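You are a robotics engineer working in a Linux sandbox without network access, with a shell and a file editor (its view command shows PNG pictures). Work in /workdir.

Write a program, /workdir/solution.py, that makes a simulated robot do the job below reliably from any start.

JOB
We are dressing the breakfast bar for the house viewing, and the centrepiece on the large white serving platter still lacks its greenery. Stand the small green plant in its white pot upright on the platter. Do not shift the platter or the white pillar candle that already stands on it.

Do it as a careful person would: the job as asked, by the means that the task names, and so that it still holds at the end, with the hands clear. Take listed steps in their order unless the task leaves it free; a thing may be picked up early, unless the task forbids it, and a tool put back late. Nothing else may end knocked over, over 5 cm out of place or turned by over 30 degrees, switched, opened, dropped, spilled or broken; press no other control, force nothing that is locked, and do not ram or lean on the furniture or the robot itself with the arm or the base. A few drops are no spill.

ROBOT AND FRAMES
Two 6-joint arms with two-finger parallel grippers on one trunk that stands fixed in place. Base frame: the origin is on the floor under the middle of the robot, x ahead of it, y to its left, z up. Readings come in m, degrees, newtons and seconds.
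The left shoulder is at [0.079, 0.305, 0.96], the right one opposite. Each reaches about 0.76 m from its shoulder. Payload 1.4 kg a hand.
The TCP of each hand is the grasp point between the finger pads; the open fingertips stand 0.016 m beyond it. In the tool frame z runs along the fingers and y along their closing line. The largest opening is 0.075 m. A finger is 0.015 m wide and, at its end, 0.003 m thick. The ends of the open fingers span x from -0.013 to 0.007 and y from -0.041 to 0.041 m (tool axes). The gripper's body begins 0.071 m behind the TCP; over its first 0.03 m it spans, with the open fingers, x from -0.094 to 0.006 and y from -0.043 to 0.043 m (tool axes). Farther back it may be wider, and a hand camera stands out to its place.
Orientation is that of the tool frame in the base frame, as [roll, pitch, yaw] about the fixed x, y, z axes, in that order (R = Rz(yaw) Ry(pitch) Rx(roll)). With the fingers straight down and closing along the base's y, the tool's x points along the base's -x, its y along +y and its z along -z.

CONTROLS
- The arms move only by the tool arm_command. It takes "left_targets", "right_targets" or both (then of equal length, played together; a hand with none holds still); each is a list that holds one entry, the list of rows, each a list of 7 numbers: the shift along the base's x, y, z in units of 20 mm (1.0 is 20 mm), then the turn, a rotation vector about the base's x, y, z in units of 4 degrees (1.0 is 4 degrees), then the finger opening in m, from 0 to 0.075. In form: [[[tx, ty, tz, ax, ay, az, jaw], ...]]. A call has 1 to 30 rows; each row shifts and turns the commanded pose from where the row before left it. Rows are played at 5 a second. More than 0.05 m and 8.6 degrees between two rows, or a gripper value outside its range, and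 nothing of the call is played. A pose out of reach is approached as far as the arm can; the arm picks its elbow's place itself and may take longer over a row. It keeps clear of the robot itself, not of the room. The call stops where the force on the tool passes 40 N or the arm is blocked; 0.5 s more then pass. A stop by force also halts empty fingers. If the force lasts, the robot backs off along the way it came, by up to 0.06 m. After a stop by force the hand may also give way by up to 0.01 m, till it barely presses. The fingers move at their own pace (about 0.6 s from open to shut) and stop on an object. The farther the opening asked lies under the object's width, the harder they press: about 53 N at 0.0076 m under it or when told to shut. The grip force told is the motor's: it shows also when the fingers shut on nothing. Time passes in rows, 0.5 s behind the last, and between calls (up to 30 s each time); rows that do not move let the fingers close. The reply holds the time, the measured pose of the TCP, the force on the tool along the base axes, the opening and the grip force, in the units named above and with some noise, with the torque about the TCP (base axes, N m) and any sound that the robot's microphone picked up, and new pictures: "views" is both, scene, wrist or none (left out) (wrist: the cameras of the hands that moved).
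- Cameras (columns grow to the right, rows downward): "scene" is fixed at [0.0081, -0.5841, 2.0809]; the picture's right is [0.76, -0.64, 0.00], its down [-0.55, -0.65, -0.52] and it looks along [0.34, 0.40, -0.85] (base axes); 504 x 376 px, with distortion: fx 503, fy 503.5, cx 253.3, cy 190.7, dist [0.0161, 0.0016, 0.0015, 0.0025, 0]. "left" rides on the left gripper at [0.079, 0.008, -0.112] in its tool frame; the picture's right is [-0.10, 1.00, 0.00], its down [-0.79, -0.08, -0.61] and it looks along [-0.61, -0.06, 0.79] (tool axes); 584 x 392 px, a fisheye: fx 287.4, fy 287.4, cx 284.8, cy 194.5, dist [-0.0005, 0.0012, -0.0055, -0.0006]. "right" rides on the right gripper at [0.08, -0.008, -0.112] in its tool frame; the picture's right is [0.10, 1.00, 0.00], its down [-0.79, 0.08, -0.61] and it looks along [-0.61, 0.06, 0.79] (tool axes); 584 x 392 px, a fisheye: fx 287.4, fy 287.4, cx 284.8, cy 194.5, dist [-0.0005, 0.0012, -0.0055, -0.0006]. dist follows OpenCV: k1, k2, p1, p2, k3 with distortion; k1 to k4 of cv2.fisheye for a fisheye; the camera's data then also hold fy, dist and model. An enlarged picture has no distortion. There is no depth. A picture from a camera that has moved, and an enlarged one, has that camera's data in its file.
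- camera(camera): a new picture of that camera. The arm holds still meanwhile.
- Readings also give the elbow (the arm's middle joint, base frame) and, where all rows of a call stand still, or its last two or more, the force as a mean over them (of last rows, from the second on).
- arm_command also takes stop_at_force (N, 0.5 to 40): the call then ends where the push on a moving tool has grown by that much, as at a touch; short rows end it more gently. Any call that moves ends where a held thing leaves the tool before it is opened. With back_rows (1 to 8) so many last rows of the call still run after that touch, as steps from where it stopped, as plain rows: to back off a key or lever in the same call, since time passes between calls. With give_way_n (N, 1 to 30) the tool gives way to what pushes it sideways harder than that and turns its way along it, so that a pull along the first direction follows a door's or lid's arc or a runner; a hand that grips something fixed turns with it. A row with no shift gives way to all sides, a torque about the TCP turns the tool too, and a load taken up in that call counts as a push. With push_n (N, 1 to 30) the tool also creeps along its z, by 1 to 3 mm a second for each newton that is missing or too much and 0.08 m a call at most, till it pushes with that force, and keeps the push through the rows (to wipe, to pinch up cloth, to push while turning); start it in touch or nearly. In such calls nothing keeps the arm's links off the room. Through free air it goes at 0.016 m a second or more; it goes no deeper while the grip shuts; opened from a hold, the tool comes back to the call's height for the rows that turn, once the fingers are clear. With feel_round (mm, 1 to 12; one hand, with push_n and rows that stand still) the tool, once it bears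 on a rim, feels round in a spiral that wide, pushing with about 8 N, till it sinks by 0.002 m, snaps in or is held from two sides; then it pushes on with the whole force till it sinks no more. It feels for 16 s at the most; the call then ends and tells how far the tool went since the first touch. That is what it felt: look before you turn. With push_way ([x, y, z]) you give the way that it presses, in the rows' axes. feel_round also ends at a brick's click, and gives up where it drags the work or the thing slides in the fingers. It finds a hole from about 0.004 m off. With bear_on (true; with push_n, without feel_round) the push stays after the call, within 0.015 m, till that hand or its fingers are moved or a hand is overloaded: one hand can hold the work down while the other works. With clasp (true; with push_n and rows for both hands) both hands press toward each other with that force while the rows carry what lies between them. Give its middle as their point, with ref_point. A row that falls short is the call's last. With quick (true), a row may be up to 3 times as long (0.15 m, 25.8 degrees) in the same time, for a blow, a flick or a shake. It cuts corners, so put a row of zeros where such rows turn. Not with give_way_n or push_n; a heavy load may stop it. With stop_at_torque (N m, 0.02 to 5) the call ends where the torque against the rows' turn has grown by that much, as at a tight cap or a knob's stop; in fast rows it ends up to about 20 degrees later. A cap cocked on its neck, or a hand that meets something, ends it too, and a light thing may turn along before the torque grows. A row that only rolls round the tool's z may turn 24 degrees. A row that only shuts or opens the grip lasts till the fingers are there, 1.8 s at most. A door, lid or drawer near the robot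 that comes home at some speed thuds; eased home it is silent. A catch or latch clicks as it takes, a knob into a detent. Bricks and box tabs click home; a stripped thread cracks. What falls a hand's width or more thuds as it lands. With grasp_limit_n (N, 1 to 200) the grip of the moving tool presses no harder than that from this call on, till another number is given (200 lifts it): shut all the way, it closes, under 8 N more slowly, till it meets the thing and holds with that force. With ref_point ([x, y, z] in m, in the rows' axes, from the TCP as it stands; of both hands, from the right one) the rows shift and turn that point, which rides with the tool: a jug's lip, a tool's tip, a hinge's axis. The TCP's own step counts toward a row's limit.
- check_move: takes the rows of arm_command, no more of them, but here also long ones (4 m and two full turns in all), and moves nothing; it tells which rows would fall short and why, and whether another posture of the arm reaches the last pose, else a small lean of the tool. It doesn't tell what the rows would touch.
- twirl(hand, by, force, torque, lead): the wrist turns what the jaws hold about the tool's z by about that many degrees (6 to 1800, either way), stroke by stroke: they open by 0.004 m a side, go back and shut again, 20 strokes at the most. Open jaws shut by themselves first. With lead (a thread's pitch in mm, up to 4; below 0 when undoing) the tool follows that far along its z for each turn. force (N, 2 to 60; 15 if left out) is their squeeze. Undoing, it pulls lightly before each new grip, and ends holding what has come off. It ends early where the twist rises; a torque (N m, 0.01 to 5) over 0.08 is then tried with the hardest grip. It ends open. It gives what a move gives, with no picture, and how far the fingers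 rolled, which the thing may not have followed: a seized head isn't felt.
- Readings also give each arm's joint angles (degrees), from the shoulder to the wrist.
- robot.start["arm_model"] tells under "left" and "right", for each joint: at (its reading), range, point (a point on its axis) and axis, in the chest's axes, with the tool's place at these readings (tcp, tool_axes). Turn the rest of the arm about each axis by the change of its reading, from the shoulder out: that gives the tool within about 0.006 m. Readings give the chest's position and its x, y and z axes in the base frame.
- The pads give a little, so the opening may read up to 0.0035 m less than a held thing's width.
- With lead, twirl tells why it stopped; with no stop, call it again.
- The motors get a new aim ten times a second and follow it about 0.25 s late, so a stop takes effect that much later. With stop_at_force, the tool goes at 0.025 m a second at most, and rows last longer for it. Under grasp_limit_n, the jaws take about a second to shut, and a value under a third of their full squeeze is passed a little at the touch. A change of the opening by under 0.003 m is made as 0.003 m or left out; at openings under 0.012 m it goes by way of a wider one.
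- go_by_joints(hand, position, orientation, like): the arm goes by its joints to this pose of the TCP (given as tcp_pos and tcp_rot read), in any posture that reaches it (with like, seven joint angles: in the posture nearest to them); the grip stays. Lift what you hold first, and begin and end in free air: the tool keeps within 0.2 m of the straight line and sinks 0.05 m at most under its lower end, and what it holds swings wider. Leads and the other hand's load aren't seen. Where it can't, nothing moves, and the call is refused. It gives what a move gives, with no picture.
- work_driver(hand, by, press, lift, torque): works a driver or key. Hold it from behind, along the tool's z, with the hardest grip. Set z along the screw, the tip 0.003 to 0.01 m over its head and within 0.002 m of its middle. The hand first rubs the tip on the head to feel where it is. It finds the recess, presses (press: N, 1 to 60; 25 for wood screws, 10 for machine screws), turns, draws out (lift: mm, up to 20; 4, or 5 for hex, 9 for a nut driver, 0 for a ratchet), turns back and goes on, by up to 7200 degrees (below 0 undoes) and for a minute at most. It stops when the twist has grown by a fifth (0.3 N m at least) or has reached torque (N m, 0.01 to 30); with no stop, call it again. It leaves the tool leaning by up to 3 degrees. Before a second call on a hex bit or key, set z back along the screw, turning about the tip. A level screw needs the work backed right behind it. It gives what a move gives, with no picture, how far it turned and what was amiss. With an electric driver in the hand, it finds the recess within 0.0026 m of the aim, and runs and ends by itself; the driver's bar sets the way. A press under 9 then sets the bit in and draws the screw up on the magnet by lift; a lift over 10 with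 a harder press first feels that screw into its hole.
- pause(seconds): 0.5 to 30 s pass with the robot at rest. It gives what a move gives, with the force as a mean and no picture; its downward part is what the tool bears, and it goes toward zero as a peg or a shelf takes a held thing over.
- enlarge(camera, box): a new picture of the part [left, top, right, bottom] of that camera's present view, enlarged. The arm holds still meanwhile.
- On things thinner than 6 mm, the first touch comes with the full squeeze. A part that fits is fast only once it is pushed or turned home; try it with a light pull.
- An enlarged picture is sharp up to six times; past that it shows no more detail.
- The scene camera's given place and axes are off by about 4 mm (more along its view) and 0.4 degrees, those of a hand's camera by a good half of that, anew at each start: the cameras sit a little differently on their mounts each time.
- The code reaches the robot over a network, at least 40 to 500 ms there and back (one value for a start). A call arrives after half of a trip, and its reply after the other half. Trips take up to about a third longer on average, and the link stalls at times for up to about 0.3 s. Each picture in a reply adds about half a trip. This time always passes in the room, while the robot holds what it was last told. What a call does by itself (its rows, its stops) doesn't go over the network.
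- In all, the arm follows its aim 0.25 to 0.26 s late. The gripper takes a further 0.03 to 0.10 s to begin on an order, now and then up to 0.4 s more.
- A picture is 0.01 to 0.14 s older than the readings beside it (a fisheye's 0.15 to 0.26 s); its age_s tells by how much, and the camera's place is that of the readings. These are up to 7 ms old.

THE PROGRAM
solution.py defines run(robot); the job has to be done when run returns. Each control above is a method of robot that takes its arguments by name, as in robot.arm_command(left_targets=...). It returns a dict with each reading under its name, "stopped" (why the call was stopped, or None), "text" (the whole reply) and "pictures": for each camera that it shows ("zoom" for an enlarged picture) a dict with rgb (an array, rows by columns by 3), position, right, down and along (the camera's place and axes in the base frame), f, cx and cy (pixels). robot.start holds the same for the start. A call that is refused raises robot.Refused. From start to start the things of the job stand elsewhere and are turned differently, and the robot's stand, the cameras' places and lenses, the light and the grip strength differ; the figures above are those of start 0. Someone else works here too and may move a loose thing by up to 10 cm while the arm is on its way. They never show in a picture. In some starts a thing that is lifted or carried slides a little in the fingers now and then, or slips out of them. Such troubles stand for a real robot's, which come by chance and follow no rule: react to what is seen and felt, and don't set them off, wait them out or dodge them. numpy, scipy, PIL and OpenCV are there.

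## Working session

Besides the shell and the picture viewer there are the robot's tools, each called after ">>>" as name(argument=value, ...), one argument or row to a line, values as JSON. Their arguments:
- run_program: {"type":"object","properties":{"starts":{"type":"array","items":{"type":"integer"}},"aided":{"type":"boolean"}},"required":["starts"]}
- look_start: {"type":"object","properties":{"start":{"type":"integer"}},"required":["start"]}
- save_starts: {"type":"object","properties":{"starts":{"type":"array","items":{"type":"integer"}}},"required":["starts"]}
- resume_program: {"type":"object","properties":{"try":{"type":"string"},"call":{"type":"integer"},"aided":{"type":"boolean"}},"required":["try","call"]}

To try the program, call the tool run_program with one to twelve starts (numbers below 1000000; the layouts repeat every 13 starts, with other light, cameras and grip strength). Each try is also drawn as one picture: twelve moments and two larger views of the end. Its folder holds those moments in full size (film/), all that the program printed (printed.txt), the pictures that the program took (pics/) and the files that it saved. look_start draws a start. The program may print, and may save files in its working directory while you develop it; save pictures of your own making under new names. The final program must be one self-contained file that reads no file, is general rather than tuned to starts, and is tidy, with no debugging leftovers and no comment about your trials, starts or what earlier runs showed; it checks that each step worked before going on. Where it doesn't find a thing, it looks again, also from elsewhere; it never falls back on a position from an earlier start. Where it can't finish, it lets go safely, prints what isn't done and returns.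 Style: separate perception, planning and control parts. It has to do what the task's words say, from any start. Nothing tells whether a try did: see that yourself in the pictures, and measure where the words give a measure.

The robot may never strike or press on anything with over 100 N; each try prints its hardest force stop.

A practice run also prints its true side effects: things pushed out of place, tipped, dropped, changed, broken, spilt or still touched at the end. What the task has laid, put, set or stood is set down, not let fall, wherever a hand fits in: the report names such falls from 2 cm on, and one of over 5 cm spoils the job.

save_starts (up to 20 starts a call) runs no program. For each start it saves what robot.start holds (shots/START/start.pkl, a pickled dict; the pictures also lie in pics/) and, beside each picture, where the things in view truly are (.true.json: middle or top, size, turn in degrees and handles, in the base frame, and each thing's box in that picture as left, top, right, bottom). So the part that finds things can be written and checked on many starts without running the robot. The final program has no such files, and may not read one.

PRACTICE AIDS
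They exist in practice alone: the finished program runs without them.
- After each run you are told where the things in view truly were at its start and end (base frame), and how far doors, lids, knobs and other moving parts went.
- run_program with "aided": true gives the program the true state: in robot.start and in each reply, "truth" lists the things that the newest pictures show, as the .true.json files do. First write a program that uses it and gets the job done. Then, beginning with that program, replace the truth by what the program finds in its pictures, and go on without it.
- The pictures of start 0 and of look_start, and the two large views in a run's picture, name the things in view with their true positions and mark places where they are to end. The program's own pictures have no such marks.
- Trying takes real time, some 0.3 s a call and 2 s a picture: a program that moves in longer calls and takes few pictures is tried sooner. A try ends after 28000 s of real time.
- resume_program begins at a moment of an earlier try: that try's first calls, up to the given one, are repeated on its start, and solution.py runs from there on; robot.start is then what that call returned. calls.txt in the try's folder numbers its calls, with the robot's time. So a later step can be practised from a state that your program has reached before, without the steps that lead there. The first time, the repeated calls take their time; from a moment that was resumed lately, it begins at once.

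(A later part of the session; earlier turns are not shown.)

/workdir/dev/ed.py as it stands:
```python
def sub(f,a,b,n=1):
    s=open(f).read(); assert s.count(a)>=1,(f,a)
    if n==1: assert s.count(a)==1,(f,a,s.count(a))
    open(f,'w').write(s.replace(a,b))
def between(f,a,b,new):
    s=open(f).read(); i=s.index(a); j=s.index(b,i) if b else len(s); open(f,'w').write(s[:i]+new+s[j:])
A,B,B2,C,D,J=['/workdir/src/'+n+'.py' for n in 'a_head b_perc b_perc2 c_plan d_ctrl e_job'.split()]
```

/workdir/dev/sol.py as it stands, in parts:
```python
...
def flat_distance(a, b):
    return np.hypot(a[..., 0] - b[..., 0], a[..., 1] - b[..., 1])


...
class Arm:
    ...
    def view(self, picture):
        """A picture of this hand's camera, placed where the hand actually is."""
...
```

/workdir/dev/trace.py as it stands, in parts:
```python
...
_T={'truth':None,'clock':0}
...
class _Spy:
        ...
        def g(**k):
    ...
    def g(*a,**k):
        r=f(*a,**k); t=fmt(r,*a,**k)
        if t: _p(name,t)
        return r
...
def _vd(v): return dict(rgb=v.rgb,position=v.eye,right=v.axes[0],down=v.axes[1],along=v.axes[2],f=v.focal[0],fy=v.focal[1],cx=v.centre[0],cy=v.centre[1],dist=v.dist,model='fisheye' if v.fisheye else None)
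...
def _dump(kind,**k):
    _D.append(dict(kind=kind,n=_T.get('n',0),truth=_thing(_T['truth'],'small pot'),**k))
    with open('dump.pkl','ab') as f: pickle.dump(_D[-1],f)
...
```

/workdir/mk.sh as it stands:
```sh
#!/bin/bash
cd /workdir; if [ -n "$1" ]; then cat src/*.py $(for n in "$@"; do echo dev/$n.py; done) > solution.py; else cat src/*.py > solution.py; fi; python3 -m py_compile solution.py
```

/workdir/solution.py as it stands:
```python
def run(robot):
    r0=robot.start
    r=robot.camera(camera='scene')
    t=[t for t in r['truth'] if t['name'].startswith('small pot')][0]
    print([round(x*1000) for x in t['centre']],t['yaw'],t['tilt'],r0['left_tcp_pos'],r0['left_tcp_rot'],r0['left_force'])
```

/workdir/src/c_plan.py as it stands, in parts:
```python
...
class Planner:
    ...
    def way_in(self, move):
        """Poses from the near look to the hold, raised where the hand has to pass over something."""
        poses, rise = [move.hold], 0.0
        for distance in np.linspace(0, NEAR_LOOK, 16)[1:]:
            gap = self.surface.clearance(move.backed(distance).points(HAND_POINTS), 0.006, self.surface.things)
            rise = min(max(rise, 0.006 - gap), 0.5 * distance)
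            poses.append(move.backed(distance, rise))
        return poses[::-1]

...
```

View /tmp/t.png

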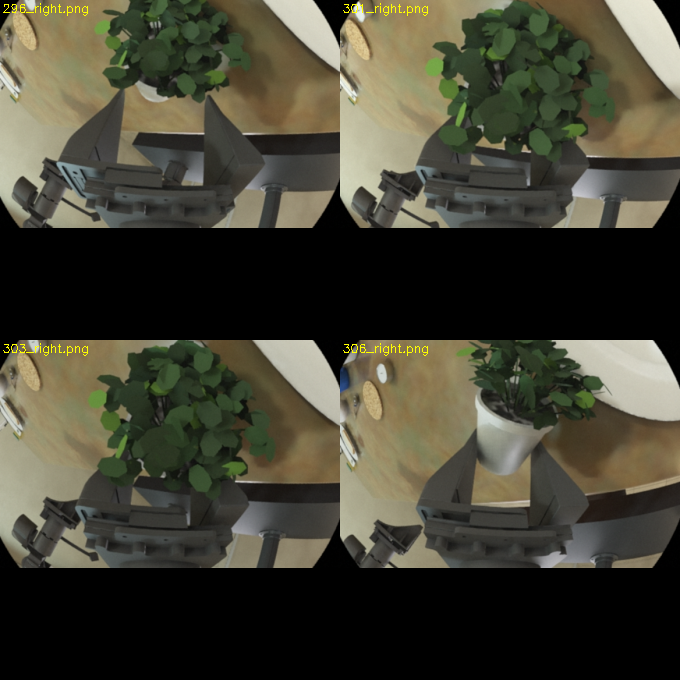

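```bash
cd /workdir/dev; PYTHONPATH=. python3 - <<'EOF'
from ed import *
sub(C,'''        """Poses from the near look to the hold, raised where the hand has to pass over something."""''','''        """Poses from the near look to the hold, raised where the hand has to pass over something low."""''')
sub(C,"0.006, self.surface.things)\n            rise = min(","0.006, self.surface.trinkets)\n            rise = min(")
EOF
cd /workdir; for s in 224 227 231; do echo == $s; awk '/toppled/{f=1} f' runs/050_start$s/trace.txt | grep -E "sight_plant|>>>|rake|pick" | uniq | head -34 | cut -c1-150; done
```

```text
== 224
 34  68s >>> Trying again: toppled on purpose.
 41  89s sight_plant 0.21 0.75 n32 (577 -197) tilt 78/-89 | true 594 -188 z-13 yaw 9 tilt 78
 58 150s sight_plant 0.44 0.90 n32 (579 -193) tilt 73/-94 | true 594 -188 z-13 yaw 9 tilt 78
 58 150s pick r lean 43 h 36 s 4 hd 57 roll -19 slack 18 cost 8.9 (579 -193) tilt 73/-94
 58 150s pick r lean 34 h 44 s 4 hd 33 roll -30 slack 34 cost 13.4 (579 -193) tilt 73/-94
 58 150s rake None(579 -193) tilt 73/-94
 58 150s pick r lean 43 h 36 s 4 hd 57 roll -19 slack 18 cost 8.9 (579 -193) tilt 73/-94
 65 174s sight_plant 0.25 0.35 n5 (613 -179) tilt 73/-64 | true 594 -188 z-13 yaw 9 tilt 78
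 65 174s >>> Trying again: the plant is not where it was seen.
 69 189s sight_plant 0.05 0.61 n32 (623 -208) tilt 74/148 | true 594 -188 z-13 yaw 9 tilt 78
 86 249s sight_plant 0.36 0.90 n32 (578 -195) tilt 73/-93 | true 594 -188 z-13 yaw 9 tilt 78
 86 249s pick r lean 37 h 42 s 4 hd 50 roll -21 slack 17 cost 11.6 (578 -195) tilt 73/-93
 93 273s sight_plant 0.23 0.38 n5 (580 -193) tilt 75/-87 | true 594 -188 z-13 yaw 9 tilt 78
 93 273s >>> Trying again: the plant is not where it was seen.
 97 287s sight_plant 0.06 0.59 n32 (623 -208) tilt 74/149 | true 594 -188 z-13 yaw 9 tilt 78
114 346s sight_plant 0.20 0.84 n32 (582 -196) tilt 73/-82 | true 594 -188 z-13 yaw 9 tilt 78
123 375s sight_plant 0.01 0.52 n32 (634 -202) tilt 161/11 | true 594 -188 z-13 yaw 9 tilt 78
126 383s pick r lean 37 h 42 s 4 hd 61 roll -21 slack 14 cost 13.6 (582 -196) tilt 73/-82
131 394s sight_plant 0.21 0.33 n5 (611 -170) tilt 72/-53 | true 594 -188 z-13 yaw 9 tilt 78
131 394s >>> Trying again: the plant is not where it was seen.
135 408s sight_plant 0.05 0.61 n32 (623 -208) tilt 74/149 | true 594 -188 z-13 yaw 9 tilt 78
152 468s sight_plant -0.07 0.83 n32 (578 -200) tilt 75/-81 | true 594 -188 z-13 yaw 9 tilt 78
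161 497s sight_plant 0.06 0.54 n32 (630 -202) tilt 177/75 | true 594 -188 z-13 yaw 9 tilt 78
164 505s pick r lean -150 h 41 s -0 hd -43 roll -16 slack 8 cost 35.6 (630 -202) tilt 177/75
164 505s rake None(630 -202) tilt 177/75
164 505s pick r lean -150 h 41 s -0 hd -43 roll -16 slack 8 cost 35.6 (630 -202) tilt 177/75
169 516s sight_plant -0.02 0.12 n5 (608 -188) tilt 168/152 | true 594 -188 z-13 yaw 9 tilt 78
169 516s >>> Trying again: the plant is not where it was seen.
173 532s sight_plant 0.04 0.58 n32 (623 -208) tilt 74/148 | true 594 -188 z-13 yaw 9 tilt 78
190 591s sight_plant -0.14 0.51 n32 (580 -195) tilt 71/-74 | true 594 -188 z-13 yaw 9 tilt 78
199 620s sight_plant 0.02 0.39 n32 (577 -191) tilt 75/-62 | true 594 -188 z-13 yaw 9 tilt 78
202 628s pick none
202 628s rake None(623 -208) tilt 74/148
202 628s pick none
== 227
 50 103s >>> Trying again: toppled on purpose.
 58 125s sight_plant 0.29 0.66 n32 (498 -196) tilt 78/-73 | true 510 -186 z-13 yaw 26 tilt 78
 63 135s sight_plant 0.35 0.87 n32 (501 -196) tilt 75/-74 | true 510 -186 z-13 yaw 26 tilt 78
 63 135s pick r lean 40 h 38 s 4 hd 80 roll -15 slack 18 cost 8.6 (501 -196) tilt 75/-74
 63 135s pick r lean 40 h 38 s 4 hd 80 roll -15 slack 18 cost 14.6 (501 -196) tilt 75/-74
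 63 135s rake None(501 -196) tilt 75/-74
 63 135s pick r lean 40 h 38 s 4 hd 80 roll -15 slack 18 cost 8.6 (501 -196) tilt 75/-74
 70 158s sight_plant 0.23 0.69 n5 (500 -191) tilt 78/-75 | true 510 -186 z-13 yaw 26 tilt 78
 70 158s >>> Trying again: the plant is not where it was seen.
 74 172s sight_plant 0.05 0.58 n32 (532 -228) tilt 73/160 | true 510 -186 z-13 yaw 26 tilt 78
 79 182s sight_plant 0.22 0.56 n32 (524 -275) tilt 158/132 | true 510 -186 z-13 yaw 26 tilt 78
 93 229s sight_plant 0.24 0.66 n32 (515 -296) tilt 170/61 | true 510 -186 z-13 yaw 26 tilt 78
 97 236s sight_plant 0.13 0.48 n32 (557 -218) tilt 79/-149 | true 510 -186 z-13 yaw 26 tilt 78
103 257s sight_plant 0.19 0.66 n32 (501 -193) tilt 78/-75 | true 510 -186 z-13 yaw 26 tilt 78
107 264s sight_plant 0.15 0.81 n32 (557 -241) tilt 72/-163 | true 510 -186 z-13 yaw 26 tilt 78
107 264s pick none
107 264s rake None(515 -296) tilt 170/61
107 264s pick none
107 264s >>> Trying again: the plant seems to be out of reach.
111 278s sight_plant 0.06 0.58 n32 (532 -227) tilt 73/160 | true 510 -186 z-13 yaw 26 tilt 78
116 287s sight_plant 0.19 0.58 n32 (525 -276) tilt 159/133 | true 510 -186 z-13 yaw 26 tilt 78
130 333s sight_plant 0.20 0.77 n32 (503 -200) tilt 74/-74 | true 510 -186 z-13 yaw 26 tilt 78
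139 359s sight_plant 0.16 0.67 n32 (501 -193) tilt 78/-74 | true 510 -186 z-13 yaw 26 tilt 78
143 366s sight_plant 0.18 0.83 n32 (548 -245) tilt 72/-175 | true 510 -186 z-13 yaw 26 tilt 78
143 366s pick r lean 37 h 42 s 4 hd 70 roll -17 slack 27 cost 11.2 (503 -200) tilt 74/-74
148 378s sight_plant 0.16 0.31 n5 (502 -199) tilt 75/-71 | true 510 -186 z-13 yaw 26 tilt 78
148 378s >>> Trying again: the plant is not where it was seen.
152 391s sight_plant 0.03 0.60 n32 (533 -226) tilt 73/158 | true 510 -186 z-13 yaw 26 tilt 78
157 400s sight_plant 0.17 0.57 n32 (527 -277) tilt 174/-171 | true 510 -186 z-13 yaw 26 tilt 78
170 445s sight_plant 0.15 0.62 n32 (525 -275) tilt 159/132 | true 510 -186 z-13 yaw 26 tilt 78
174 451s sight_plant 0.12 0.46 n32 (558 -218) tilt 79/-149 | true 510 -186 z-13 yaw 26 tilt 78
180 472s sight_plant 0.03 0.75 n32 (502 -224) tilt 0/27 | true 510 -186 z-13 yaw 26 tilt 78
184 480s sight_plant 0.13 0.81 n32 (556 -244) tilt 74/-162 | true 510 -186 z-13 yaw 26 tilt 78
184 480s pick none
== 231
 48  97s >>> Trying again: toppled on purpose.
 65 153s sight_plant 0.50 0.88 n32 (603 -85) tilt 73/-49 | true 599 -81 z-19 yaw 20 tilt 72
 65 153s pick r lean 34 h 39 s 4 hd 77 roll -23 slack 2 cost 26.9 (603 -85) tilt 73/-49
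 65 153s pick l lean -150 h 30 s 0 hd -39 roll 8 slack 9 cost 31.4 (603 -85) tilt 73/-49
 65 153s rake None(603 -85) tilt 73/-49
 65 153s pick r lean 34 h 39 s 4 hd 77 roll -23 slack 2 cost 26.9 (603 -85) tilt 73/-49
 70 166s sight_plant 0.31 0.39 n5 (630 -73) tilt 73/-59 | true 599 -81 z-19 yaw 20 tilt 72
 70 166s >>> Trying again: the plant is not where it was seen.
 84 215s sight_plant 0.38 0.89 n32 (591 -90) tilt 73/-49 | true 599 -81 z-19 yaw 20 tilt 72
 84 215s pick r lean 34 h 45 s 4 hd 78 roll -26 slack 10 cost 30.3 (591 -90) tilt 73/-49
 89 229s sight_plant 0.24 0.28 n5 (611 -60) tilt 74/-32 | true 599 -81 z-19 yaw 20 tilt 72
 89 229s >>> Trying again: the plant is not where it was seen.
103 278s sight_plant 0.21 0.82 n32 (602 -85) tilt 73/-48 | true 599 -81 z-19 yaw 20 tilt 72
122 334s sight_plant 0.14 0.69 n32 (602 -87) tilt 74/-48 | true 599 -81 z-19 yaw 20 tilt 72
122 334s pick r lean 34 h 39 s 4 hd 79 roll -23 slack 3 cost 30.5 (602 -85) tilt 73/-48
127 346s sight_plant 0.32 0.37 n5 (628 -70) tilt 76/-50 | true 599 -81 z-19 yaw 20 tilt 72
127 346s >>> Trying again: the plant is not where it was seen.
141 394s sight_plant 0.21 0.64 n32 (668 -146) tilt 88/154 | true 599 -81 z-19 yaw 20 tilt 72
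160 449s sight_plant 0.12 0.55 n32 (605 -83) tilt 72/-21 | true 599 -81 z-19 yaw 20 tilt 72
160 449s pick r lean 46 h 38 s 4 hd -9 roll 12 slack 2 cost 22.6 (668 -146) tilt 88/154
160 449s rake None(668 -146) tilt 88/154
160 449s pick r lean 46 h 38 s 4 hd -9 roll 12 slack 2 cost 22.6 (668 -146) tilt 88/154
165 461s sight_plant 0.15 0.19 n5 (668 -147) tilt 86/150 | true 599 -81 z-19 yaw 20 tilt 72
165 461s >>> Trying again: the plant is not where it was seen.
179 510s sight_plant 0.13 0.67 n32 (629 -126) tilt 161/3 | true 599 -81 z-19 yaw 20 tilt 72
198 565s sight_plant 0.13 0.51 n32 (606 -83) tilt 73/-20 | true 599 -81 z-19 yaw 20 tilt 72
198 565s pick l lean -150 h 40 s -0 hd -42 roll -14 slack 10 cost 31.3 (606 -83) tilt 73/-20
198 565s rake None(606 -83) tilt 73/-20
198 565s pick l lean -150 h 40 s -0 hd -42 roll -14 slack 10 cost 31.3 (606 -83) tilt 73/-20
205 591s sight_plant 0.58 0.84 n5 (599 -86) tilt 71/-50 | true 599 -81 z-19 yaw 20 tilt 72
205 591s pick r lean 34 h 34 s 4 hd 75 roll -28 slack 6 cost 27.1 (599 -86) tilt 71/-50
212 617s sight_plant 0.34 0.40 n5 (635 -74) tilt 74/-56 | true 599 -81 z-19 yaw 20 tilt 72
212 617s >>> Trying again: the plant is not where it was seen.
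220 642s sight_plant 0.26 0.38 n32 (617 -77) tilt 80/-66 | true 599 -81 z-19 yaw 20 tilt 72
```

```bash
cd /workdir/runs; ls 050_start224/ov065* 050_start224/ov093* 050_start227/ov070* 050_start227/ov148* 050_start231/ov070* 050_start231/ov089*; python3 ../dev/tile.py /tmp/t.png 3 $(ls 050_start224/ov065* | head -1) $(ls 050_start224/ov093* | head -1) $(ls 050_start227/ov070* | head -1) $(ls 050_start227/ov148* | head -1) $(ls 050_start231/ov070*| head -1) $(ls 050_start231/ov089* | head -1); cat ../dev/tile.py
```

```text
050_start224/ov065_12.png
050_start224/ov065_13.png
050_start224/ov065_14.png
050_start224/ov093_22.png
050_start224/ov093_23.png
050_start224/ov093_24.png
050_start227/ov070_15.png
050_start227/ov070_16.png
050_start227/ov070_17.png
050_start227/ov148_58.png
050_start227/ov148_59.png
050_start227/ov148_60.png
050_start231/ov070_14.png
050_start231/ov070_15.png
050_start231/ov070_16.png
050_start231/ov089_23.png
050_start231/ov089_24.png
050_start231/ov089_25.png
import cv2,sys,numpy as np
out,n=sys.argv[1],int(sys.argv[2]); S=340; ims=[]
for f in sys.argv[3:]:
    i=cv2.imread(f); k=S/max(i.shape[:2]); i=cv2.resize(i,None,fx=k,fy=k,interpolation=cv2.INTER_AREA)
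    c=np.zeros((S,S,3),np.uint8); c[:i.shape[0],:i.shape[1]]=i[:S,:S]; cv2.putText(c,f[-22:],(2,12),0,.4,(0,255,255),1); ims.append(c)
while len(ims)%n: ims.append(ims[0]*0)
cv2.imwrite(out,np.vstack([np.hstack(ims[i:i+n]) for i in range(0,len(ims),n)]))
```

View /tmp/t.png

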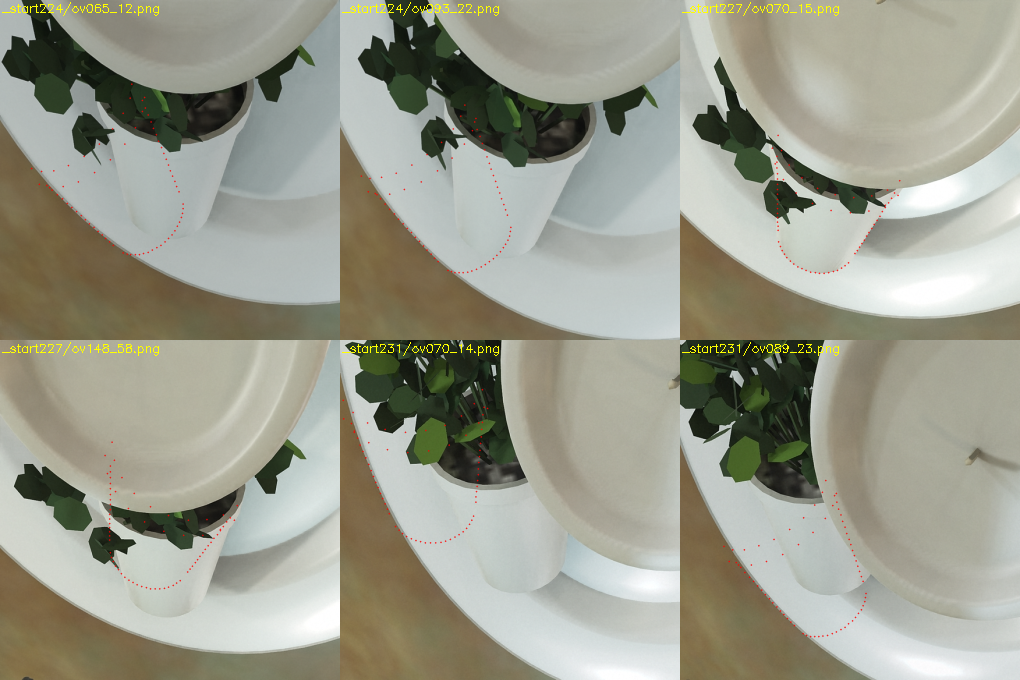

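```bash
cd /workdir; cat dev/bench.py | head -60; cat dev/ed.py; cat >> dev/trace.py <<'EOF'
_J={}
_ji=Job.__init__
def _jinit(j,r): _ji(j,r); _J['j']=j
Job.__init__=_jinit
_sp=sight_plant
def sight_plant(view,guesses,reach,*a,**k):
    s=_J['j'].surface
    if s and flat_distance(guesses[0].middle,s.platter.top)<.2:
        _dump('plant',view=_vd(view),doubt=view._doubt,guesses=[(g.foot,g.axis) for g in guesses],reach=reach,a=a,k={n:v for n,v in k.items() if n!='unlikeliness'},platter=s.platter.top,candle=s.candle.top,tplatter=_T.get('platter'))
    return _sp(view,guesses,reach,*a,**k)
EOF
cat > dev/few.py <<'EOF'
Job.MOST_ATTEMPTS=6
EOF
./mk.sh trace topple few
```

```text
from lib import *
import multiprocessing as mp
st=startof(0); fake=Fake(0)
def cam(p): return Pose(np.array(p['position']),Rotation.from_matrix(np.array([p['right'],p['down'],p['along']]).T).as_matrix())
def setup(c):
    if c['cam']=='scene': v=loadv(c['pic'])
    else:
        a=Arm(fake,c['cam']); mount=a.reading.inverse()@cam(st['pictures'][c['cam']])
        a.reading=cam(loadp(c['full']))@mount.inverse(); a.joints=a.kinematics.solve(a.reading)[0]; a.error=c['err']; v=a.view(loadp(c['pic']))
    return v,Surface(Round(np.array([*c['plat'],RIM_Z]),PLATTER_RADIUS),None)
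def one(c):
    cv2.setNumThreads(1)
    v,S=setup(c); t=np.array([c['true'][0],c['true'][1],955+c['true'][2]])/1e3
    if c['kind']=='search':
        cr=find_crowns(v)
        if not cr: return None
        cr=min(cr,key=lambda p:np.linalg.norm(p-v.pixel(t)))
        s=sight_plant(v,resting_guesses(v,cr,S.floor),.022); there=True
    else:
        g=c['guess']; pl=Plant.resting(np.array([g[0],g[1],0])/1e3,[(g[2],g[3])],S.floor)
        if g[2]>30: pl=Plant(pl.foot-.005*pl.axis*[1,1,0],pl.axis)
        s=sight_plant(v,swung_guesses(pl),.03,.006,depths=(-.014,0,.014),rolls=(-5.,0,5.))
        there=flat_distance(pl.at(.055),t)<.024 and abs(pl.tilt-c['true'][3])<30
    ok=flat_distance(s.thing.at(.055),t)<.024 and abs(s.thing.tilt-c['true'][3])<22
    return dict(score=s.score,matched=s.matched,sure=s.sure,ok=bool(ok),there=bool(there),foot=s.thing.foot,axis=s.thing.axis)
if __name__=='__main__':
    C=pickle.load(open('bench.pkl','rb')); t0=time.time()
    sel=[i for i,c in enumerate(C) if len(sys.argv)<3 or c['kind']==sys.argv[2]]
    with mp.Pool(2) as p: R=p.map(one,[C[i] for i in sel],4)
    pickle.dump(dict(zip(sel,R)),open(f'bench_{sys.argv[1]}.pkl','wb')); print('%.0f s'%(time.time()-t0))
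    for name,f in (('scene',lambda c:c['cam']=='scene'),('wrist search',lambda c:c['cam']!='scene' and c['kind']=='search'),('check',lambda c:c['kind']=='check')):
        for lying in (0,1):
            G=[(i,r) for i,r in zip(sel,R) if r and f(C[i]) and (C[i]['true'][3]>30)==lying]
            if not G: continue
            good=np.array([(r['score'],r['matched']) for i,r in G if r['ok'] and r['there']])
            print(name,'lying' if lying else 'standing','right %d/%d'%(len(good),sum(r['there'] for i,r in G)),'score',np.percentile(good[:,0],[0,5,25,50]).round(2),'matched',np.percentile(good[:,1],[0,5,25]).round(2))
            print('    wrong:',' '.join('%d:%.2f/%.2f'%(i,r['score'],r['matched']) for i,r in sorted(G,key=lambda g:-g[1]['score']) if not r['ok'])[:330])
def sub(f,a,b,n=1):
    s=open(f).read(); assert s.count(a)>=1,(f,a)
    if n==1: assert s.count(a)==1,(f,a,s.count(a))
    open(f,'w').write(s.replace(a,b))
def between(f,a,b,new):
    s=open(f).read(); i=s.index(a); j=s.index(b,i) if b else len(s); open(f,'w').write(s[:i]+new+s[j:])
A,B,B2,C,D,J=['/workdir/src/'+n+'.py' for n in 'a_head b_perc b_perc2 c_plan d_ctrl e_job'.split()]
```

>>> run_program(
  starts=[232,233,235,236,237,238,239,240,241,242,243,244],
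  aided=true,
)

```text
start 232: the program ran to its end; ended at 272 s after 154 calls; force stops 0; side effects: none; picture: runs/058_start232/film.png
truly, at the start (base frame, m): small pot plant middle [0.515, 0.202, 0.955], turned -106.0 degrees; serving platter middle [0.57, -0.17, 0.912], turned -90.0 degrees; pillar candle middle [0.57, -0.218, 0.964], turned -90.0 degrees; coaster middle [0.66, 0.31, 0.903], turned -90.0 degrees; tealight middle [0.66, 0.19, 0.908], turned -90.0 degrees; teaspoon middle [0.715, 0.46, 0.907], turned -82.0 degrees; bar cupboard right door middle [0.388, 0.194, 0.492], turned to 0.0 degrees (shut 0.0, open 92.0)
truly, at the end (base frame, m): small pot plant middle [0.524, -0.13, 0.96], turned -172.0 degrees; serving platter middle [0.57, -0.17, 0.912], turned -90.0 degrees; pillar candle middle [0.57, -0.219, 0.964], turned -90.0 degrees
truly, parts that move: bar cupboard right door turns from 0 (shut) to 92 (open) degrees: 0 at the start, 0 to 0 on the way, 0 at the end
Trying again: toppled on purpose.
Done: the plant stands on the platter.

start 233: the program ran to its end; ended at 537 s after 196 calls; force stops 0; side effects: pot plant tipped; picture: runs/058_start233/film.png
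truly, at the start (base frame, m): small pot plant middle [0.542, 0.068, 0.955], turned -18.0 degrees; serving platter middle [0.57, -0.27, 0.912], turned -90.0 degrees; pillar candle middle [0.57, -0.318, 0.964], turned -90.0 degrees; coaster middle [0.66, 0.21, 0.903], turned -90.0 degrees; teaspoon middle [0.715, 0.36, 0.907], turned -82.0 degrees; bar cupboard left door middle [0.388, 0.544, 0.492], turned to 0.0 degrees (shut 0.0, open 92.0)
truly, at the end (base frame, m): small pot plant middle [0.439, -0.136, 0.95], turned 164.0 degrees; serving platter middle [0.57, -0.27, 0.912], turned -90.0 degrees; pillar candle middle [0.57, -0.318, 0.964], turned -90.0 degrees
truly, parts that move: bar cupboard left door turns from 0 (shut) to 92 (open) degrees: 0 at the start, 0 to 0 on the way, 0 at the end
Trying again: toppled on purpose.
Trying again: stopped in row 5 (right hand): the held thing left the tool; the commanded pose is now the measured one.
Trying again: the plant is not where it was seen.
Trying again: the plant is not where it was seen.
Trying again: the plant is not where it was seen.
Trying again: the right hand did not get where it was sent.
Not done: the plant does not stand on the platter, because the plant could not be brought there.

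start 235: the program ran to its end; ended at 376 s after 152 calls; force stops 0; side effects: pot plant tipped; small pot plant was let fall 3 cm into its place; picture: runs/058_start235/film.png
truly, at the start (base frame, m): small pot plant middle [0.669, 0.183, 0.955], turned -171.0 degrees; serving platter middle [0.57, -0.07, 0.912], turned -90.0 degrees; pillar candle middle [0.57, -0.118, 0.964], turned -90.0 degrees; coaster middle [0.66, 0.41, 0.903], turned -90.0 degrees; tealight middle [0.66, 0.29, 0.908], turned -90.0 degrees; bar cupboard right door middle [0.388, 0.294, 0.492], turned to 0.0 degrees (shut 0.0, open 92.0)
truly, at the end (base frame, m): small pot plant middle [0.562, -0.03, 0.942], turned 175.0 degrees; serving platter middle [0.57, -0.07, 0.912], turned -90.0 degrees; pillar candle middle [0.57, -0.119, 0.964], turned -90.0 degrees
truly, parts that move: bar cupboard right door turns from 0 (shut) to 92 (open) degrees: 0 at the start, 0 to 0 on the way, 0 at the end
Trying again: the left hand did not get where it was sent.
Trying again: the plant has moved.
Trying again: the plant has moved.
Trying again: the plant has moved.
Trying again: the plant is not where it was seen.
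Trying again: the plant is not where it was seen.
Not done: the plant does not stand on the platter, because the plant could not be brought there.

start 236: the program ran to its end; ended at 565 s after 205 calls; force stops 0; side effects: pot plant tipped; small pot plant was let fall 3 cm into its place; picture: runs/058_start236/film.png
truly, at the start (base frame, m): small pot plant middle [0.42, 0.138, 0.955], turned -64.0 degrees; serving platter middle [0.52, -0.12, 0.912], turned -90.0 degrees; pillar candle middle [0.52, -0.168, 0.964], turned -90.0 degrees; tealight middle [0.61, 0.24, 0.908], turned -90.0 degrees; coaster middle [0.61, 0.36, 0.903], turned -90.0 degrees; teaspoon middle [0.665, 0.51, 0.907], turned -82.0 degrees
truly, at the end (base frame, m): small pot plant middle [0.475, -0.113, 0.939], turned -99.0 degrees; serving platter middle [0.52, -0.12, 0.912], turned -90.0 degrees; pillar candle middle [0.52, -0.168, 0.964], turned -90.0 degrees; coaster middle [0.61, 0.36, 0.903], turned -90.0 degrees; tealight middle [0.61, 0.24, 0.908], turned -90.0 degrees; teaspoon middle [0.665, 0.51, 0.907], turned -82.0 degrees
Trying again: toppled on purpose.
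Trying again: the plant is not where it was seen.
Trying again: the plant is not where it was seen.
Trying again: the plant is not where it was seen.
Trying again: the plant is not seen standing on the platter.
Not done: the plant does not stand on the platter, because the plant could not be brought there.

start 237: the program ran to its end; ended at 677 s after 218 calls; force stops 0; side effects: pot plant tipped; small pot plant was let fall 3 cm into its place; picture: runs/058_start237/film.png
truly, at the start (base frame, m): small pot plant middle [0.443, 0.053, 0.955], turned -173.0 degrees; serving platter middle [0.57, -0.22, 0.912], turned -90.0 degrees; pillar candle middle [0.57, -0.268, 0.964], turned -90.0 degrees; coaster middle [0.66, 0.26, 0.903], turned -90.0 degrees; teaspoon middle [0.715, 0.41, 0.907], turned -82.0 degrees; tealight middle [0.66, 0.14, 0.908], turned -90.0 degrees
truly, at the end (base frame, m): small pot plant middle [0.584, -0.183, 0.942], turned 24.0 degrees; serving platter middle [0.57, -0.22, 0.912], turned -90.0 degrees; pillar candle middle [0.571, -0.269, 0.964], turned -90.0 degrees
Trying again: toppled on purpose.
Trying again: the plant is not where it was seen.
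Trying again: the plant is not where it was seen.
Trying again: the plant is not where it was seen.
Trying again: the plant is not seen standing on the platter.
Trying again: the plant is not where it was seen.
Not done: the plant does not stand on the platter, because the plant could not be brought there.

start 238: the program ran to its end; ended at 211 s after 102 calls; force stops 0; side effects: none; picture: runs/058_start238/film.png
truly, at the start (base frame, m): small pot plant middle [0.488, 0.301, 0.955], turned -138.0 degrees; serving platter middle [0.57, -0.07, 0.912], turned -90.0 degrees; pillar candle middle [0.57, -0.118, 0.964], turned -90.0 degrees; coaster middle [0.66, 0.41, 0.903], turned -90.0 degrees; bar cupboard left door middle [0.388, 0.744, 0.492], turned to 0.0 degrees (shut 0.0, open 92.0)
truly, at the end (base frame, m): small pot plant middle [0.551, -0.029, 0.96], turned -104.0 degrees; serving platter middle [0.57, -0.07, 0.912], turned -90.0 degrees; pillar candle middle [0.573, -0.115, 0.964], turned -97.0 degrees
truly, parts that move: bar cupboard left door turns from 0 (shut) to 92 (open) degrees: 0 at the start, 0 to 0 on the way, 0 at the end
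Trying again: toppled on purpose.
Done: the plant stands on the platter.

start 239: the program ran to its end; ended at 368 s after 168 calls; force stops 0; side effects: none; picture: runs/058_start239/film.png
truly, at the start (base frame, m): small pot plant middle [0.479, 0.115, 0.955], turned 0.0 degrees; serving platter middle [0.57, -0.17, 0.912], turned -90.0 degrees; pillar candle middle [0.57, -0.218, 0.964], turned -90.0 degrees; coaster middle [0.66, 0.31, 0.903], turned -90.0 degrees; tealight middle [0.66, 0.19, 0.908], turned -90.0 degrees; teaspoon middle [0.715, 0.46, 0.907], turned -82.0 degrees; bar cupboard right door middle [0.388, 0.194, 0.492], turned to 0.0 degrees (shut 0.0, open 92.0)
truly, at the end (base frame, m): small pot plant middle [0.515, 0.032, 0.955], turned -57.0 degrees; serving platter middle [0.57, -0.17, 0.912], turned -90.0 degrees; pillar candle middle [0.57, -0.218, 0.964], turned -90.0 degrees
truly, parts that move: bar cupboard right door turns from 0 (shut) to 92 (open) degrees: 0 at the start, 0 to 0 on the way, 0 at the end
Trying again: the plant is not where it was seen.
Trying again: toppled on purpose.
Trying again: stopped in row 6 (left hand): the held thing left the tool; the commanded pose is now the measured one.
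Not done: the plant does not stand on the platter, because the plant could not be brought there.

start 240: the program ran to its end; ended at 271 s after 133 calls; force stops 0; side effects: pot plant tipped; picture: runs/058_start240/film.png
truly, at the start (base frame, m): small pot plant middle [0.548, 0.048, 0.955], turned 170.0 degrees; serving platter middle [0.52, -0.22, 0.912], turned -90.0 degrees; pillar candle middle [0.52, -0.268, 0.964], turned -90.0 degrees; coaster middle [0.61, 0.26, 0.903], turned -90.0 degrees; tealight middle [0.61, 0.14, 0.908], turned -90.0 degrees; teaspoon middle [0.665, 0.41, 0.907], turned -82.0 degrees
truly, at the end (base frame, m): small pot plant middle [0.481, -0.166, 0.946], turned -140.0 degrees; serving platter middle [0.52, -0.22, 0.912], turned -90.0 degrees; pillar candle middle [0.52, -0.268, 0.964], turned -90.0 degrees; coaster middle [0.604, 0.258, 0.903], turned -90.0 degrees; tealight middle [0.61, 0.14, 0.908], turned -90.0 degrees
Trying again: the plant is not where it was seen.
Trying again: toppled on purpose.
Trying again: the plant is not seen standing on the platter.
Not done: the plant does not stand on the platter, because the plant could not be brought there.

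start 241: the program ran to its end; ended at 273 s after 123 calls; force stops 0; side effects: pot plant tipped; small pot plant was let fall 5 cm into its place; picture: runs/058_start241/film.png
truly, at the start (base frame, m): small pot plant middle [0.547, 0.161, 0.955], turned 84.0 degrees; serving platter middle [0.57, -0.17, 0.912], turned -90.0 degrees; pillar candle middle [0.57, -0.218, 0.964], turned -90.0 degrees; tealight middle [0.66, 0.19, 0.908], turned -90.0 degrees; coaster middle [0.66, 0.31, 0.903], turned -90.0 degrees; bar cupboard right door middle [0.388, 0.194, 0.492], turned to 0.0 degrees (shut 0.0, open 92.0)
truly, at the end (base frame, m): small pot plant middle [0.59, -0.118, 0.939], turned 52.0 degrees; serving platter middle [0.57, -0.17, 0.912], turned -90.0 degrees; pillar candle middle [0.57, -0.218, 0.964], turned -90.0 degrees; coaster middle [0.66, 0.31, 0.903], turned -90.0 degrees; tealight middle [0.66, 0.19, 0.908], turned -90.0 degrees
truly, parts that move: bar cupboard right door turns from 0 (shut) to 92 (open) degrees: 0 at the start, 0 to 0 on the way, 0 at the end
Trying again: the plant is not where it was seen.
Trying again: the plant is not where it was seen.
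Trying again: toppled on purpose.
Trying again: the plant has moved.
Trying again: the plant has moved.
Not done: the plant does not stand on the platter, because the plant could not be brought there.

start 242: the program ran to its end; ended at 172 s after 76 calls; force stops 0; side effects: none; picture: runs/058_start242/film.png
truly, at the start (base frame, m): small pot plant middle [0.481, 0.025, 0.955], turned -147.0 degrees; serving platter middle [0.57, -0.22, 0.912], turned -90.0 degrees; pillar candle middle [0.57, -0.268, 0.964], turned -90.0 degrees; coaster middle [0.66, 0.26, 0.903], turned -90.0 degrees; teaspoon middle [0.715, 0.41, 0.907], turned -82.0 degrees; tealight middle [0.66, 0.14, 0.908], turned -90.0 degrees
truly, at the end (base frame, m): small pot plant middle [0.552, -0.16, 0.96], turned 176.0 degrees; serving platter middle [0.57, -0.22, 0.912], turned -90.0 degrees; pillar candle middle [0.57, -0.268, 0.964], turned -90.0 degrees
Trying again: toppled on purpose.
Done: the plant stands on the platter.

start 243: the program ran to its end; ended at 432 s after 169 calls; force stops 0; side effects: pot plant tipped; small pot plant was let fall 4 cm into its place; picture: runs/058_start243/film.png
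truly, at the start (base frame, m): small pot plant middle [0.472, 0.019, 0.955], turned -92.0 degrees; serving platter middle [0.57, -0.27, 0.912], turned -90.0 degrees; pillar candle middle [0.57, -0.318, 0.964], turned -90.0 degrees; coaster middle [0.66, 0.21, 0.903], turned -90.0 degrees; teaspoon middle [0.715, 0.36, 0.907], turned -82.0 degrees; bar cupboard left door middle [0.388, 0.544, 0.492], turned to 0.0 degrees (shut 0.0, open 92.0)
truly, at the end (base frame, m): small pot plant middle [0.577, -0.236, 0.94], turned -138.0 degrees; serving platter middle [0.57, -0.272, 0.912], turned -88.0 degrees; pillar candle middle [0.572, -0.323, 0.964], turned -87.0 degrees
truly, parts that move: bar cupboard left door turns from 0 (shut) to 92 (open) degrees: 0 at the start, 0 to 0 on the way, 0 at the end
Trying again: the plant is not where it was seen.
Trying again: toppled on purpose.
Trying again: the plant is not where it was seen.
Trying again: the plant is not where it was seen.
Trying again: the plant is not where it was seen.
Trying again: the plant seems to be out of reach.
Not done: the plant does not stand on the platter, because the plant could not be brought there.

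start 244: the program ran to its end; ended at 141 s after 46 calls; force stops 0; side effects: pot plant tipped; pot plant on the floor; picture: runs/058_start244/film.png
truly, at the start (base frame, m): small pot plant middle [0.433, 0.135, 0.955], turned 95.0 degrees; serving platter middle [0.57, -0.12, 0.912], turned -90.0 degrees; pillar candle middle [0.57, -0.168, 0.964], turned -90.0 degrees; coaster middle [0.66, 0.36, 0.903], turned -90.0 degrees; tealight middle [0.66, 0.24, 0.908], turned -90.0 degrees; bar cupboard right door middle [0.388, 0.244, 0.492], turned to 0.0 degrees (shut 0.0, open 92.0); teaspoon middle [0.715, 0.51, 0.907], turned -82.0 degrees
truly, at the end (base frame, m): small pot plant middle [0.199, -0.044, 0.082], turned -173.0 degrees; serving platter middle [0.57, -0.12, 0.912], turned -90.0 degrees; pillar candle middle [0.57, -0.168, 0.964], turned -90.0 degrees
truly, parts that move: bar cupboard right door turns from 0 (shut) to 92 (open) degrees: 0 at the start, 0 to 0 on the way, 0 at the end
Trying again: the plant is not where it was seen.
Not done: the plant does not stand on the platter, because the plant was not found.
```

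```bash
cd /workdir; cut -c1-170 runs/058_start244/trace.txt | head -30; echo; cut -c1-190 runs/058_start235/trace.txt | head -60
```

```text
  3   6s sight_platter 0.92 0.92 [ 588.  -107.1]
  4   6s sight_platter 0.92 0.91 [ 587.7 -106.8]
  4   6s sight_candle 0.75 [  0. -46.]
  6   6s sight_plant 0.73 0.97 n32 (452 131) tilt 0/-118 | true 434 127 z0 yaw 95 tilt 0
  7   6s find_trinkets [(668, 236), (300, 464)]
  7   6s pick r lean 43 h 40 s 4 hd -12 roll -0 slack 6 cost 9.9 (452 131) tilt 0/-118
  7   6s pick r lean 43 h 40 s 4 hd -12 roll -0 slack 6 cost 9.9 (452 131) tilt 0/-118
 12  28s sight_plant -0.07 0.07 n1 (455 134) tilt 0/-96 | true 248 110 z-238 yaw -56 tilt 151
 12  28s >>> Trying again: the plant is not where it was seen.
 19  53s sight_platter 0.59 0.87 [ 587.7 -106.8]
 19  53s learn [-0.7 -0.5 -0.3 -0.5 -0.3  2.1] [3.7 2.1]
 25  76s sight_platter 0.16 0.36 [ 587.7 -106.8]
 31  98s sight_platter 0.54 0.83 [ 587.7 -106.8]
 31  98s learn [-0.9 -0.6 -0.5 -0.5 -0.7  1.6] [5.  1.2]
 34 104s sight_platter 0.83 0.91 [ 587.7 -106.8]
 34 104s learn [-1.  -0.5 -0.4 -0.1 -0.8  1.5] [8.3 2.3]
 40 124s sight_platter 0.81 0.80 [ 587.7 -106.8]
 40 124s learn [ 1.   0.2 -0.2 -0.8  0.9 -1.4] [14.8 12.6]
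 43 130s sight_platter 0.72 0.84 [ 587.7 -106.8]
 43 130s learn [ 0.8  0.1 -0.4 -0.2  0.9 -3.1] [19.6 13.5]
 44 130s >>> Not done: the plant does not stand on the platter, because the plant was not found.

  3   6s sight_platter 0.77 0.98 [573.2 -68.3]
  4   6s sight_platter 0.76 1.00 [573.5 -70.3]
  4   6s sight_candle 0.60 [ -2. -50.]
  6   6s sight_plant 0.58 0.98 n32 (683 187) tilt 0/43 | true 677 184 z0 yaw -171 tilt 0
  7   6s find_trinkets [(668, 292)]
  7   6s pick l lean 49 h 43 s 4 hd -52 roll -14 slack 3 cost 23.1 (683 187) tilt 0/43
  7   6s pick l lean 49 h 43 s 4 hd -52 roll -14 slack 3 cost 23.1 (683 187) tilt 0/43
 11  24s sight_plant 0.55 0.98 n1 (681 187) tilt 0/76 | true 677 184 z0 yaw -171 tilt 0
 11  24s learn [ 0.2  0.3  0.1 -0.2  0.9  0.2] [ 2.6 -1.5]
 11  24s pick l lean 52 h 39 s 4 hd -51 roll -14 slack 4 cost 21.6 (681 187) tilt 0/76
 14  26s sight_plant 0.51 0.97 n1 (681 187) tilt 0/154 | true 677 184 z0 yaw -171 tilt 0
 14  26s learn [ 0.1  0.3  0.1 -0.2  0.9  0.2] [ 2.5 -0.9]
 14  26s pick l lean 52 h 39 s 4 hd -51 roll -14 slack 4 cost 21.3 (681 187) tilt 0/154
 16  31s sight_crown [-15.3  -1.8  -0. ] w0.80 h0.83 | true 677 184 z0 yaw -171 tilt 0
 17  33s settle miss [0.7 1.5 0.9] 0.4 F [-16.   0.  -2.]
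 18  35s set_jaw gap 49.8
 19  35s sight_crown [-2.4 -7.8 -1.3] w0.80 h0.83 | true 675 176 z1 yaw -176 tilt 15
 19  35s __init__ firm True
 19  35s put [lean 46 h 38 s 9] room -5 estz -2 l lean 49 h 40 s 7 hd -88 roll -4 slack 6 cost 2.3 (554 -22) tilt 0/0
 21  37s sight_crown [-6.   1.4 -0.9] w0.81 h0.84 | true 674 177 z9 yaw -175 tilt 15
 21  37s update gap 49.8 dz 0.0 tilt 16
 21  37s put [lean 47 h 38 s 9] room 5 estz 8 l lean 50 h 40 s 7 hd -87 roll -4 slack 6 cost 2.3 (554 -22) tilt 0/0
 23  39s sight_crown [-6.   1.6 -1. ] w0.81 h0.84 | true 674 178 z24 yaw -175 tilt 17
 23  39s update gap 49.8 dz 0.0 tilt 17
 23  39s put [lean 47 h 38 s 9] room 20 estz 22 l lean 50 h 40 s 7 hd -87 roll -4 slack 6 cost 2.2 (554 -22) tilt 0/0
 25  42s sight_crown [-5.6  2.5 -0.7] w0.81 h0.84 | true 638 102 z24 yaw 176 tilt 14
 25  42s update gap 49.8 dz 0.0 tilt 14
 25  42s put [lean 47 h 38 s 9] room 20 estz 22 l lean 50 h 40 s 7 hd -87 roll -4 slack 6 cost 2.2 (554 -22) tilt 0/0
 27  45s sight_platter 0.39 1.00 [573.6 -70.3]
 27  45s learn [ 0.3  0.   0.   0.2  0.6 -0.2] [1.2 5.2]
 28  45s sight_crown [-5.2  3.2 -0.8] w0.81 h0.84 | true 594 36 z50 yaw 168 tilt 12
 28  45s update gap 49.8 dz 3.1 tilt 13
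 28  45s put [lean 47 h 41 s 9] room 23 estz 49 l lean 47 h 42 s 9 hd -88 roll -4 slack 5 cost 2.2 (560 -20) tilt 0/0
 30  48s sight_platter 0.65 0.62 [573.5 -70.3]
 30  48s learn [ 0.3  0.   0.   0.2  0.6 -0.2] [1.2 5.2]
 31  48s sight_crown [-5.   3.4 -0.7] w0.81 h0.84 | true 573 -3 z46 yaw 164 tilt 9
 31  48s update gap 49.8 dz 3.1 tilt 9
 31  48s put [lean 47 h 41 s 9] room 26 estz 43 l lean 47 h 42 s 9 hd -88 roll -4 slack 5 cost 1.9 (560 -20) tilt 0/0
 33  50s sight_platter 0.61 0.69 [573.5 -70.3]
 33  50s learn [ 0.3 -0.3 -0.1  0.6  1.  -0.1] [3.3 5.7]
 34  50s sight_crown [-4.7  4.  -0.5] w0.81 h0.84 | true 557 -25 z31 yaw 161 tilt 6
 34  50s update gap 49.8 dz 5.9 tilt 7
 34  50s put [lean 47 h 43 s 9] room 20 estz 28 l lean 47 h 45 s 9 hd -88 roll -4 slack 5 cost 1.9 (560 -20) tilt 0/0
 37  54s sight_crown [-4.4  3.6 -0.3] w0.81 h0.84 | true 557 -28 z5 yaw 161 tilt 3
 37  54s update gap 49.8 dz 5.9 tilt 4
 38  57s FAIL aim [544.5   8.4 952.1] q [ 13.9  50.   79.6   7.3  26.  117.2] got [543.1  14.8 985.4] q [ 13.1  47.6  78.3  10.   22.3 119.6] F [-2.3, 4.0, 8.5] the left hand did not get whe
 38  57s >>> Trying again: the left hand did not get where it was sent.
 38  57s release  | true 557 -28 z5 yaw 161 tilt 3 lag 33.3 F [-2.  4.  8.]
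 39  59s set_jaw gap 57.6
 41  63s set_jaw gap 74.6
 45  78s MOVED candle [ 0. -1.  0.]
 46  78s sight_plant 0.27 0.46 n32 (575 -22) tilt 87/-86 | true 562 -30 z-13 yaw 175 tilt 80
 49  91s sight_platter 0.61 0.84 [573.5 -70.3]
 49  91s learn [-0.1 -0.1 -0.1 -0.7  1.  -0.4] [-0.5 -0.9]
 51  91s sight_plant 0.43 0.86 n32 (571 -32) tilt 81/-92 | true 562 -30 z-13 yaw 175 tilt 80
 51  91s pick r lean 40 h 40 s 4 hd 57 roll -20 slack 15 cost 9.9 (571 -32) tilt 81/-92
 51  91s pick r lean 40 h 40 s 4 hd 57 roll -20 slack 15 cost 9.9 (571 -32) tilt 81/-92
 51  91s pick r lean 37 h 44 s 4 hd 43 roll -39 slack 47 cost 15.6 (571 -32) tilt 81/-92
 51  91s rake None(571 -32) tilt 81/-92
 51  91s pick r lean 40 h 40 s 4 hd 57 roll -20 slack 15 cost 9.9 (571 -32) tilt 81/-92
```

View /workdir/runs/058_start244/film.png

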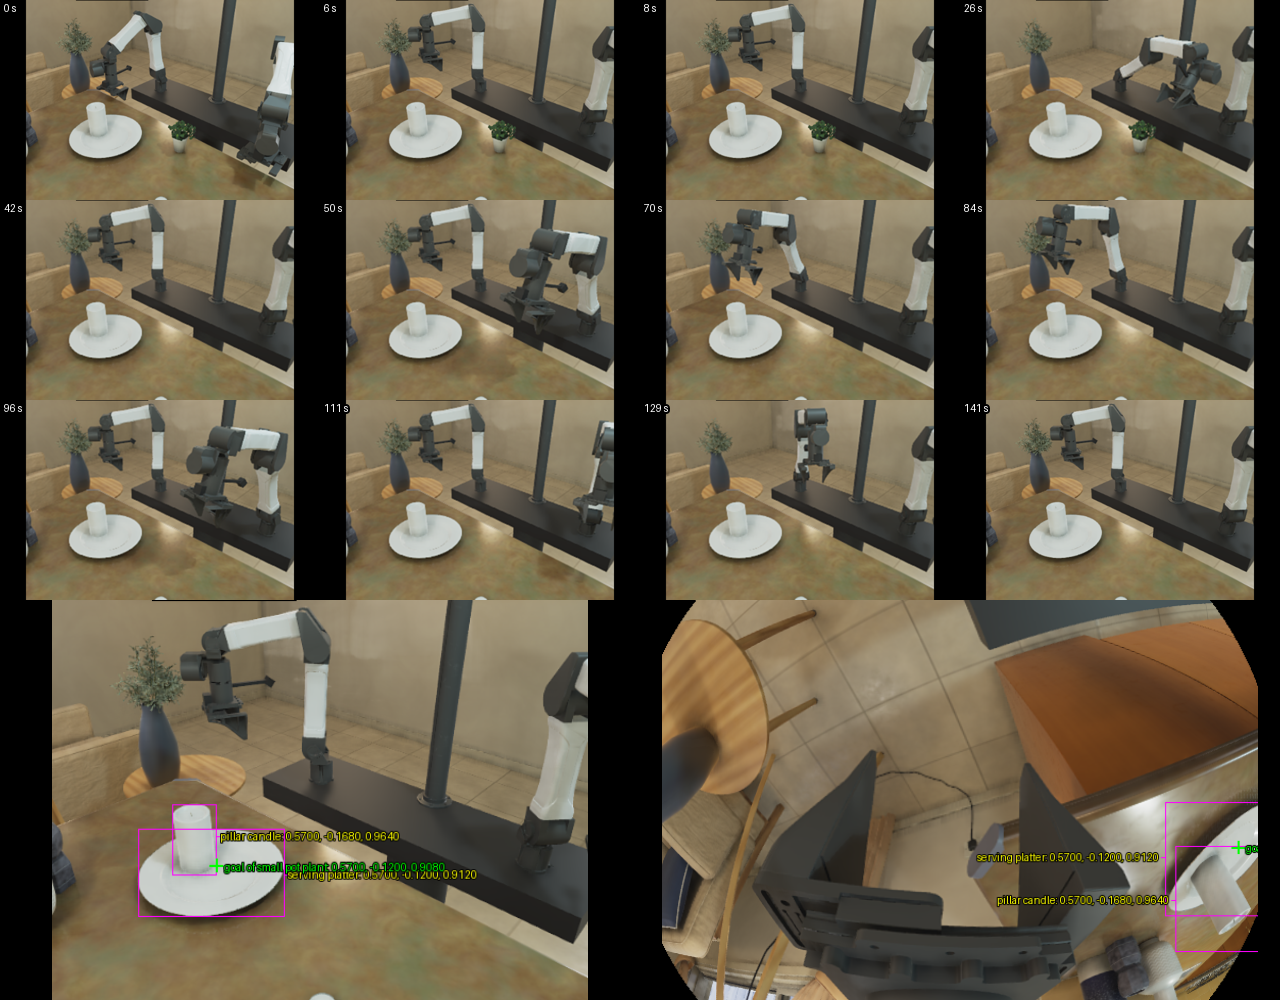

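```bash
cd /workdir/runs/058_start244; head -14 calls.txt; ls pics film | head -40; python3 ../../dev/tile.py /tmp/t.png 2 $(ls pics/*right.png | sed -n 1,2p) $(ls film/* | sed -n 4,5p)
```

```text
1 3.0 s arm_command
2 6.2 s arm_command
3 6.4 s camera
4 6.8 s enlarge
5 7.2 s camera
6 7.5 s enlarge
7 8.2 s camera
8 19.7 s arm_command
9 26.4 s arm_command
10 27.6 s arm_command
11 27.8 s camera
12 28.1 s enlarge
13 35.6 s arm_command
14 42.3 s arm_command
film:
00_0s.png
01_6s.png
02_8s.png
03_26s.png
04_42s.png
05_50s.png
06_70s.png
07_84s.png
08_96s.png
09_111s.png
10_129s.png
11_141s.png

pics:
000_left.json
000_left.png
000_right.json
000_right.png
000_scene.json
000_scene.png
004_scene.json
004_scene.png
005_zoom.json
005_zoom.png
006_scene.json
006_scene.png
007_zoom.json
007_zoom.png
008_scene.json
008_scene.png
014_right.json
014_right.png
015_zoom.json
015_zoom.png
021_scene.json
021_scene.png
025_left.json
025_left.png
026_left.json
```

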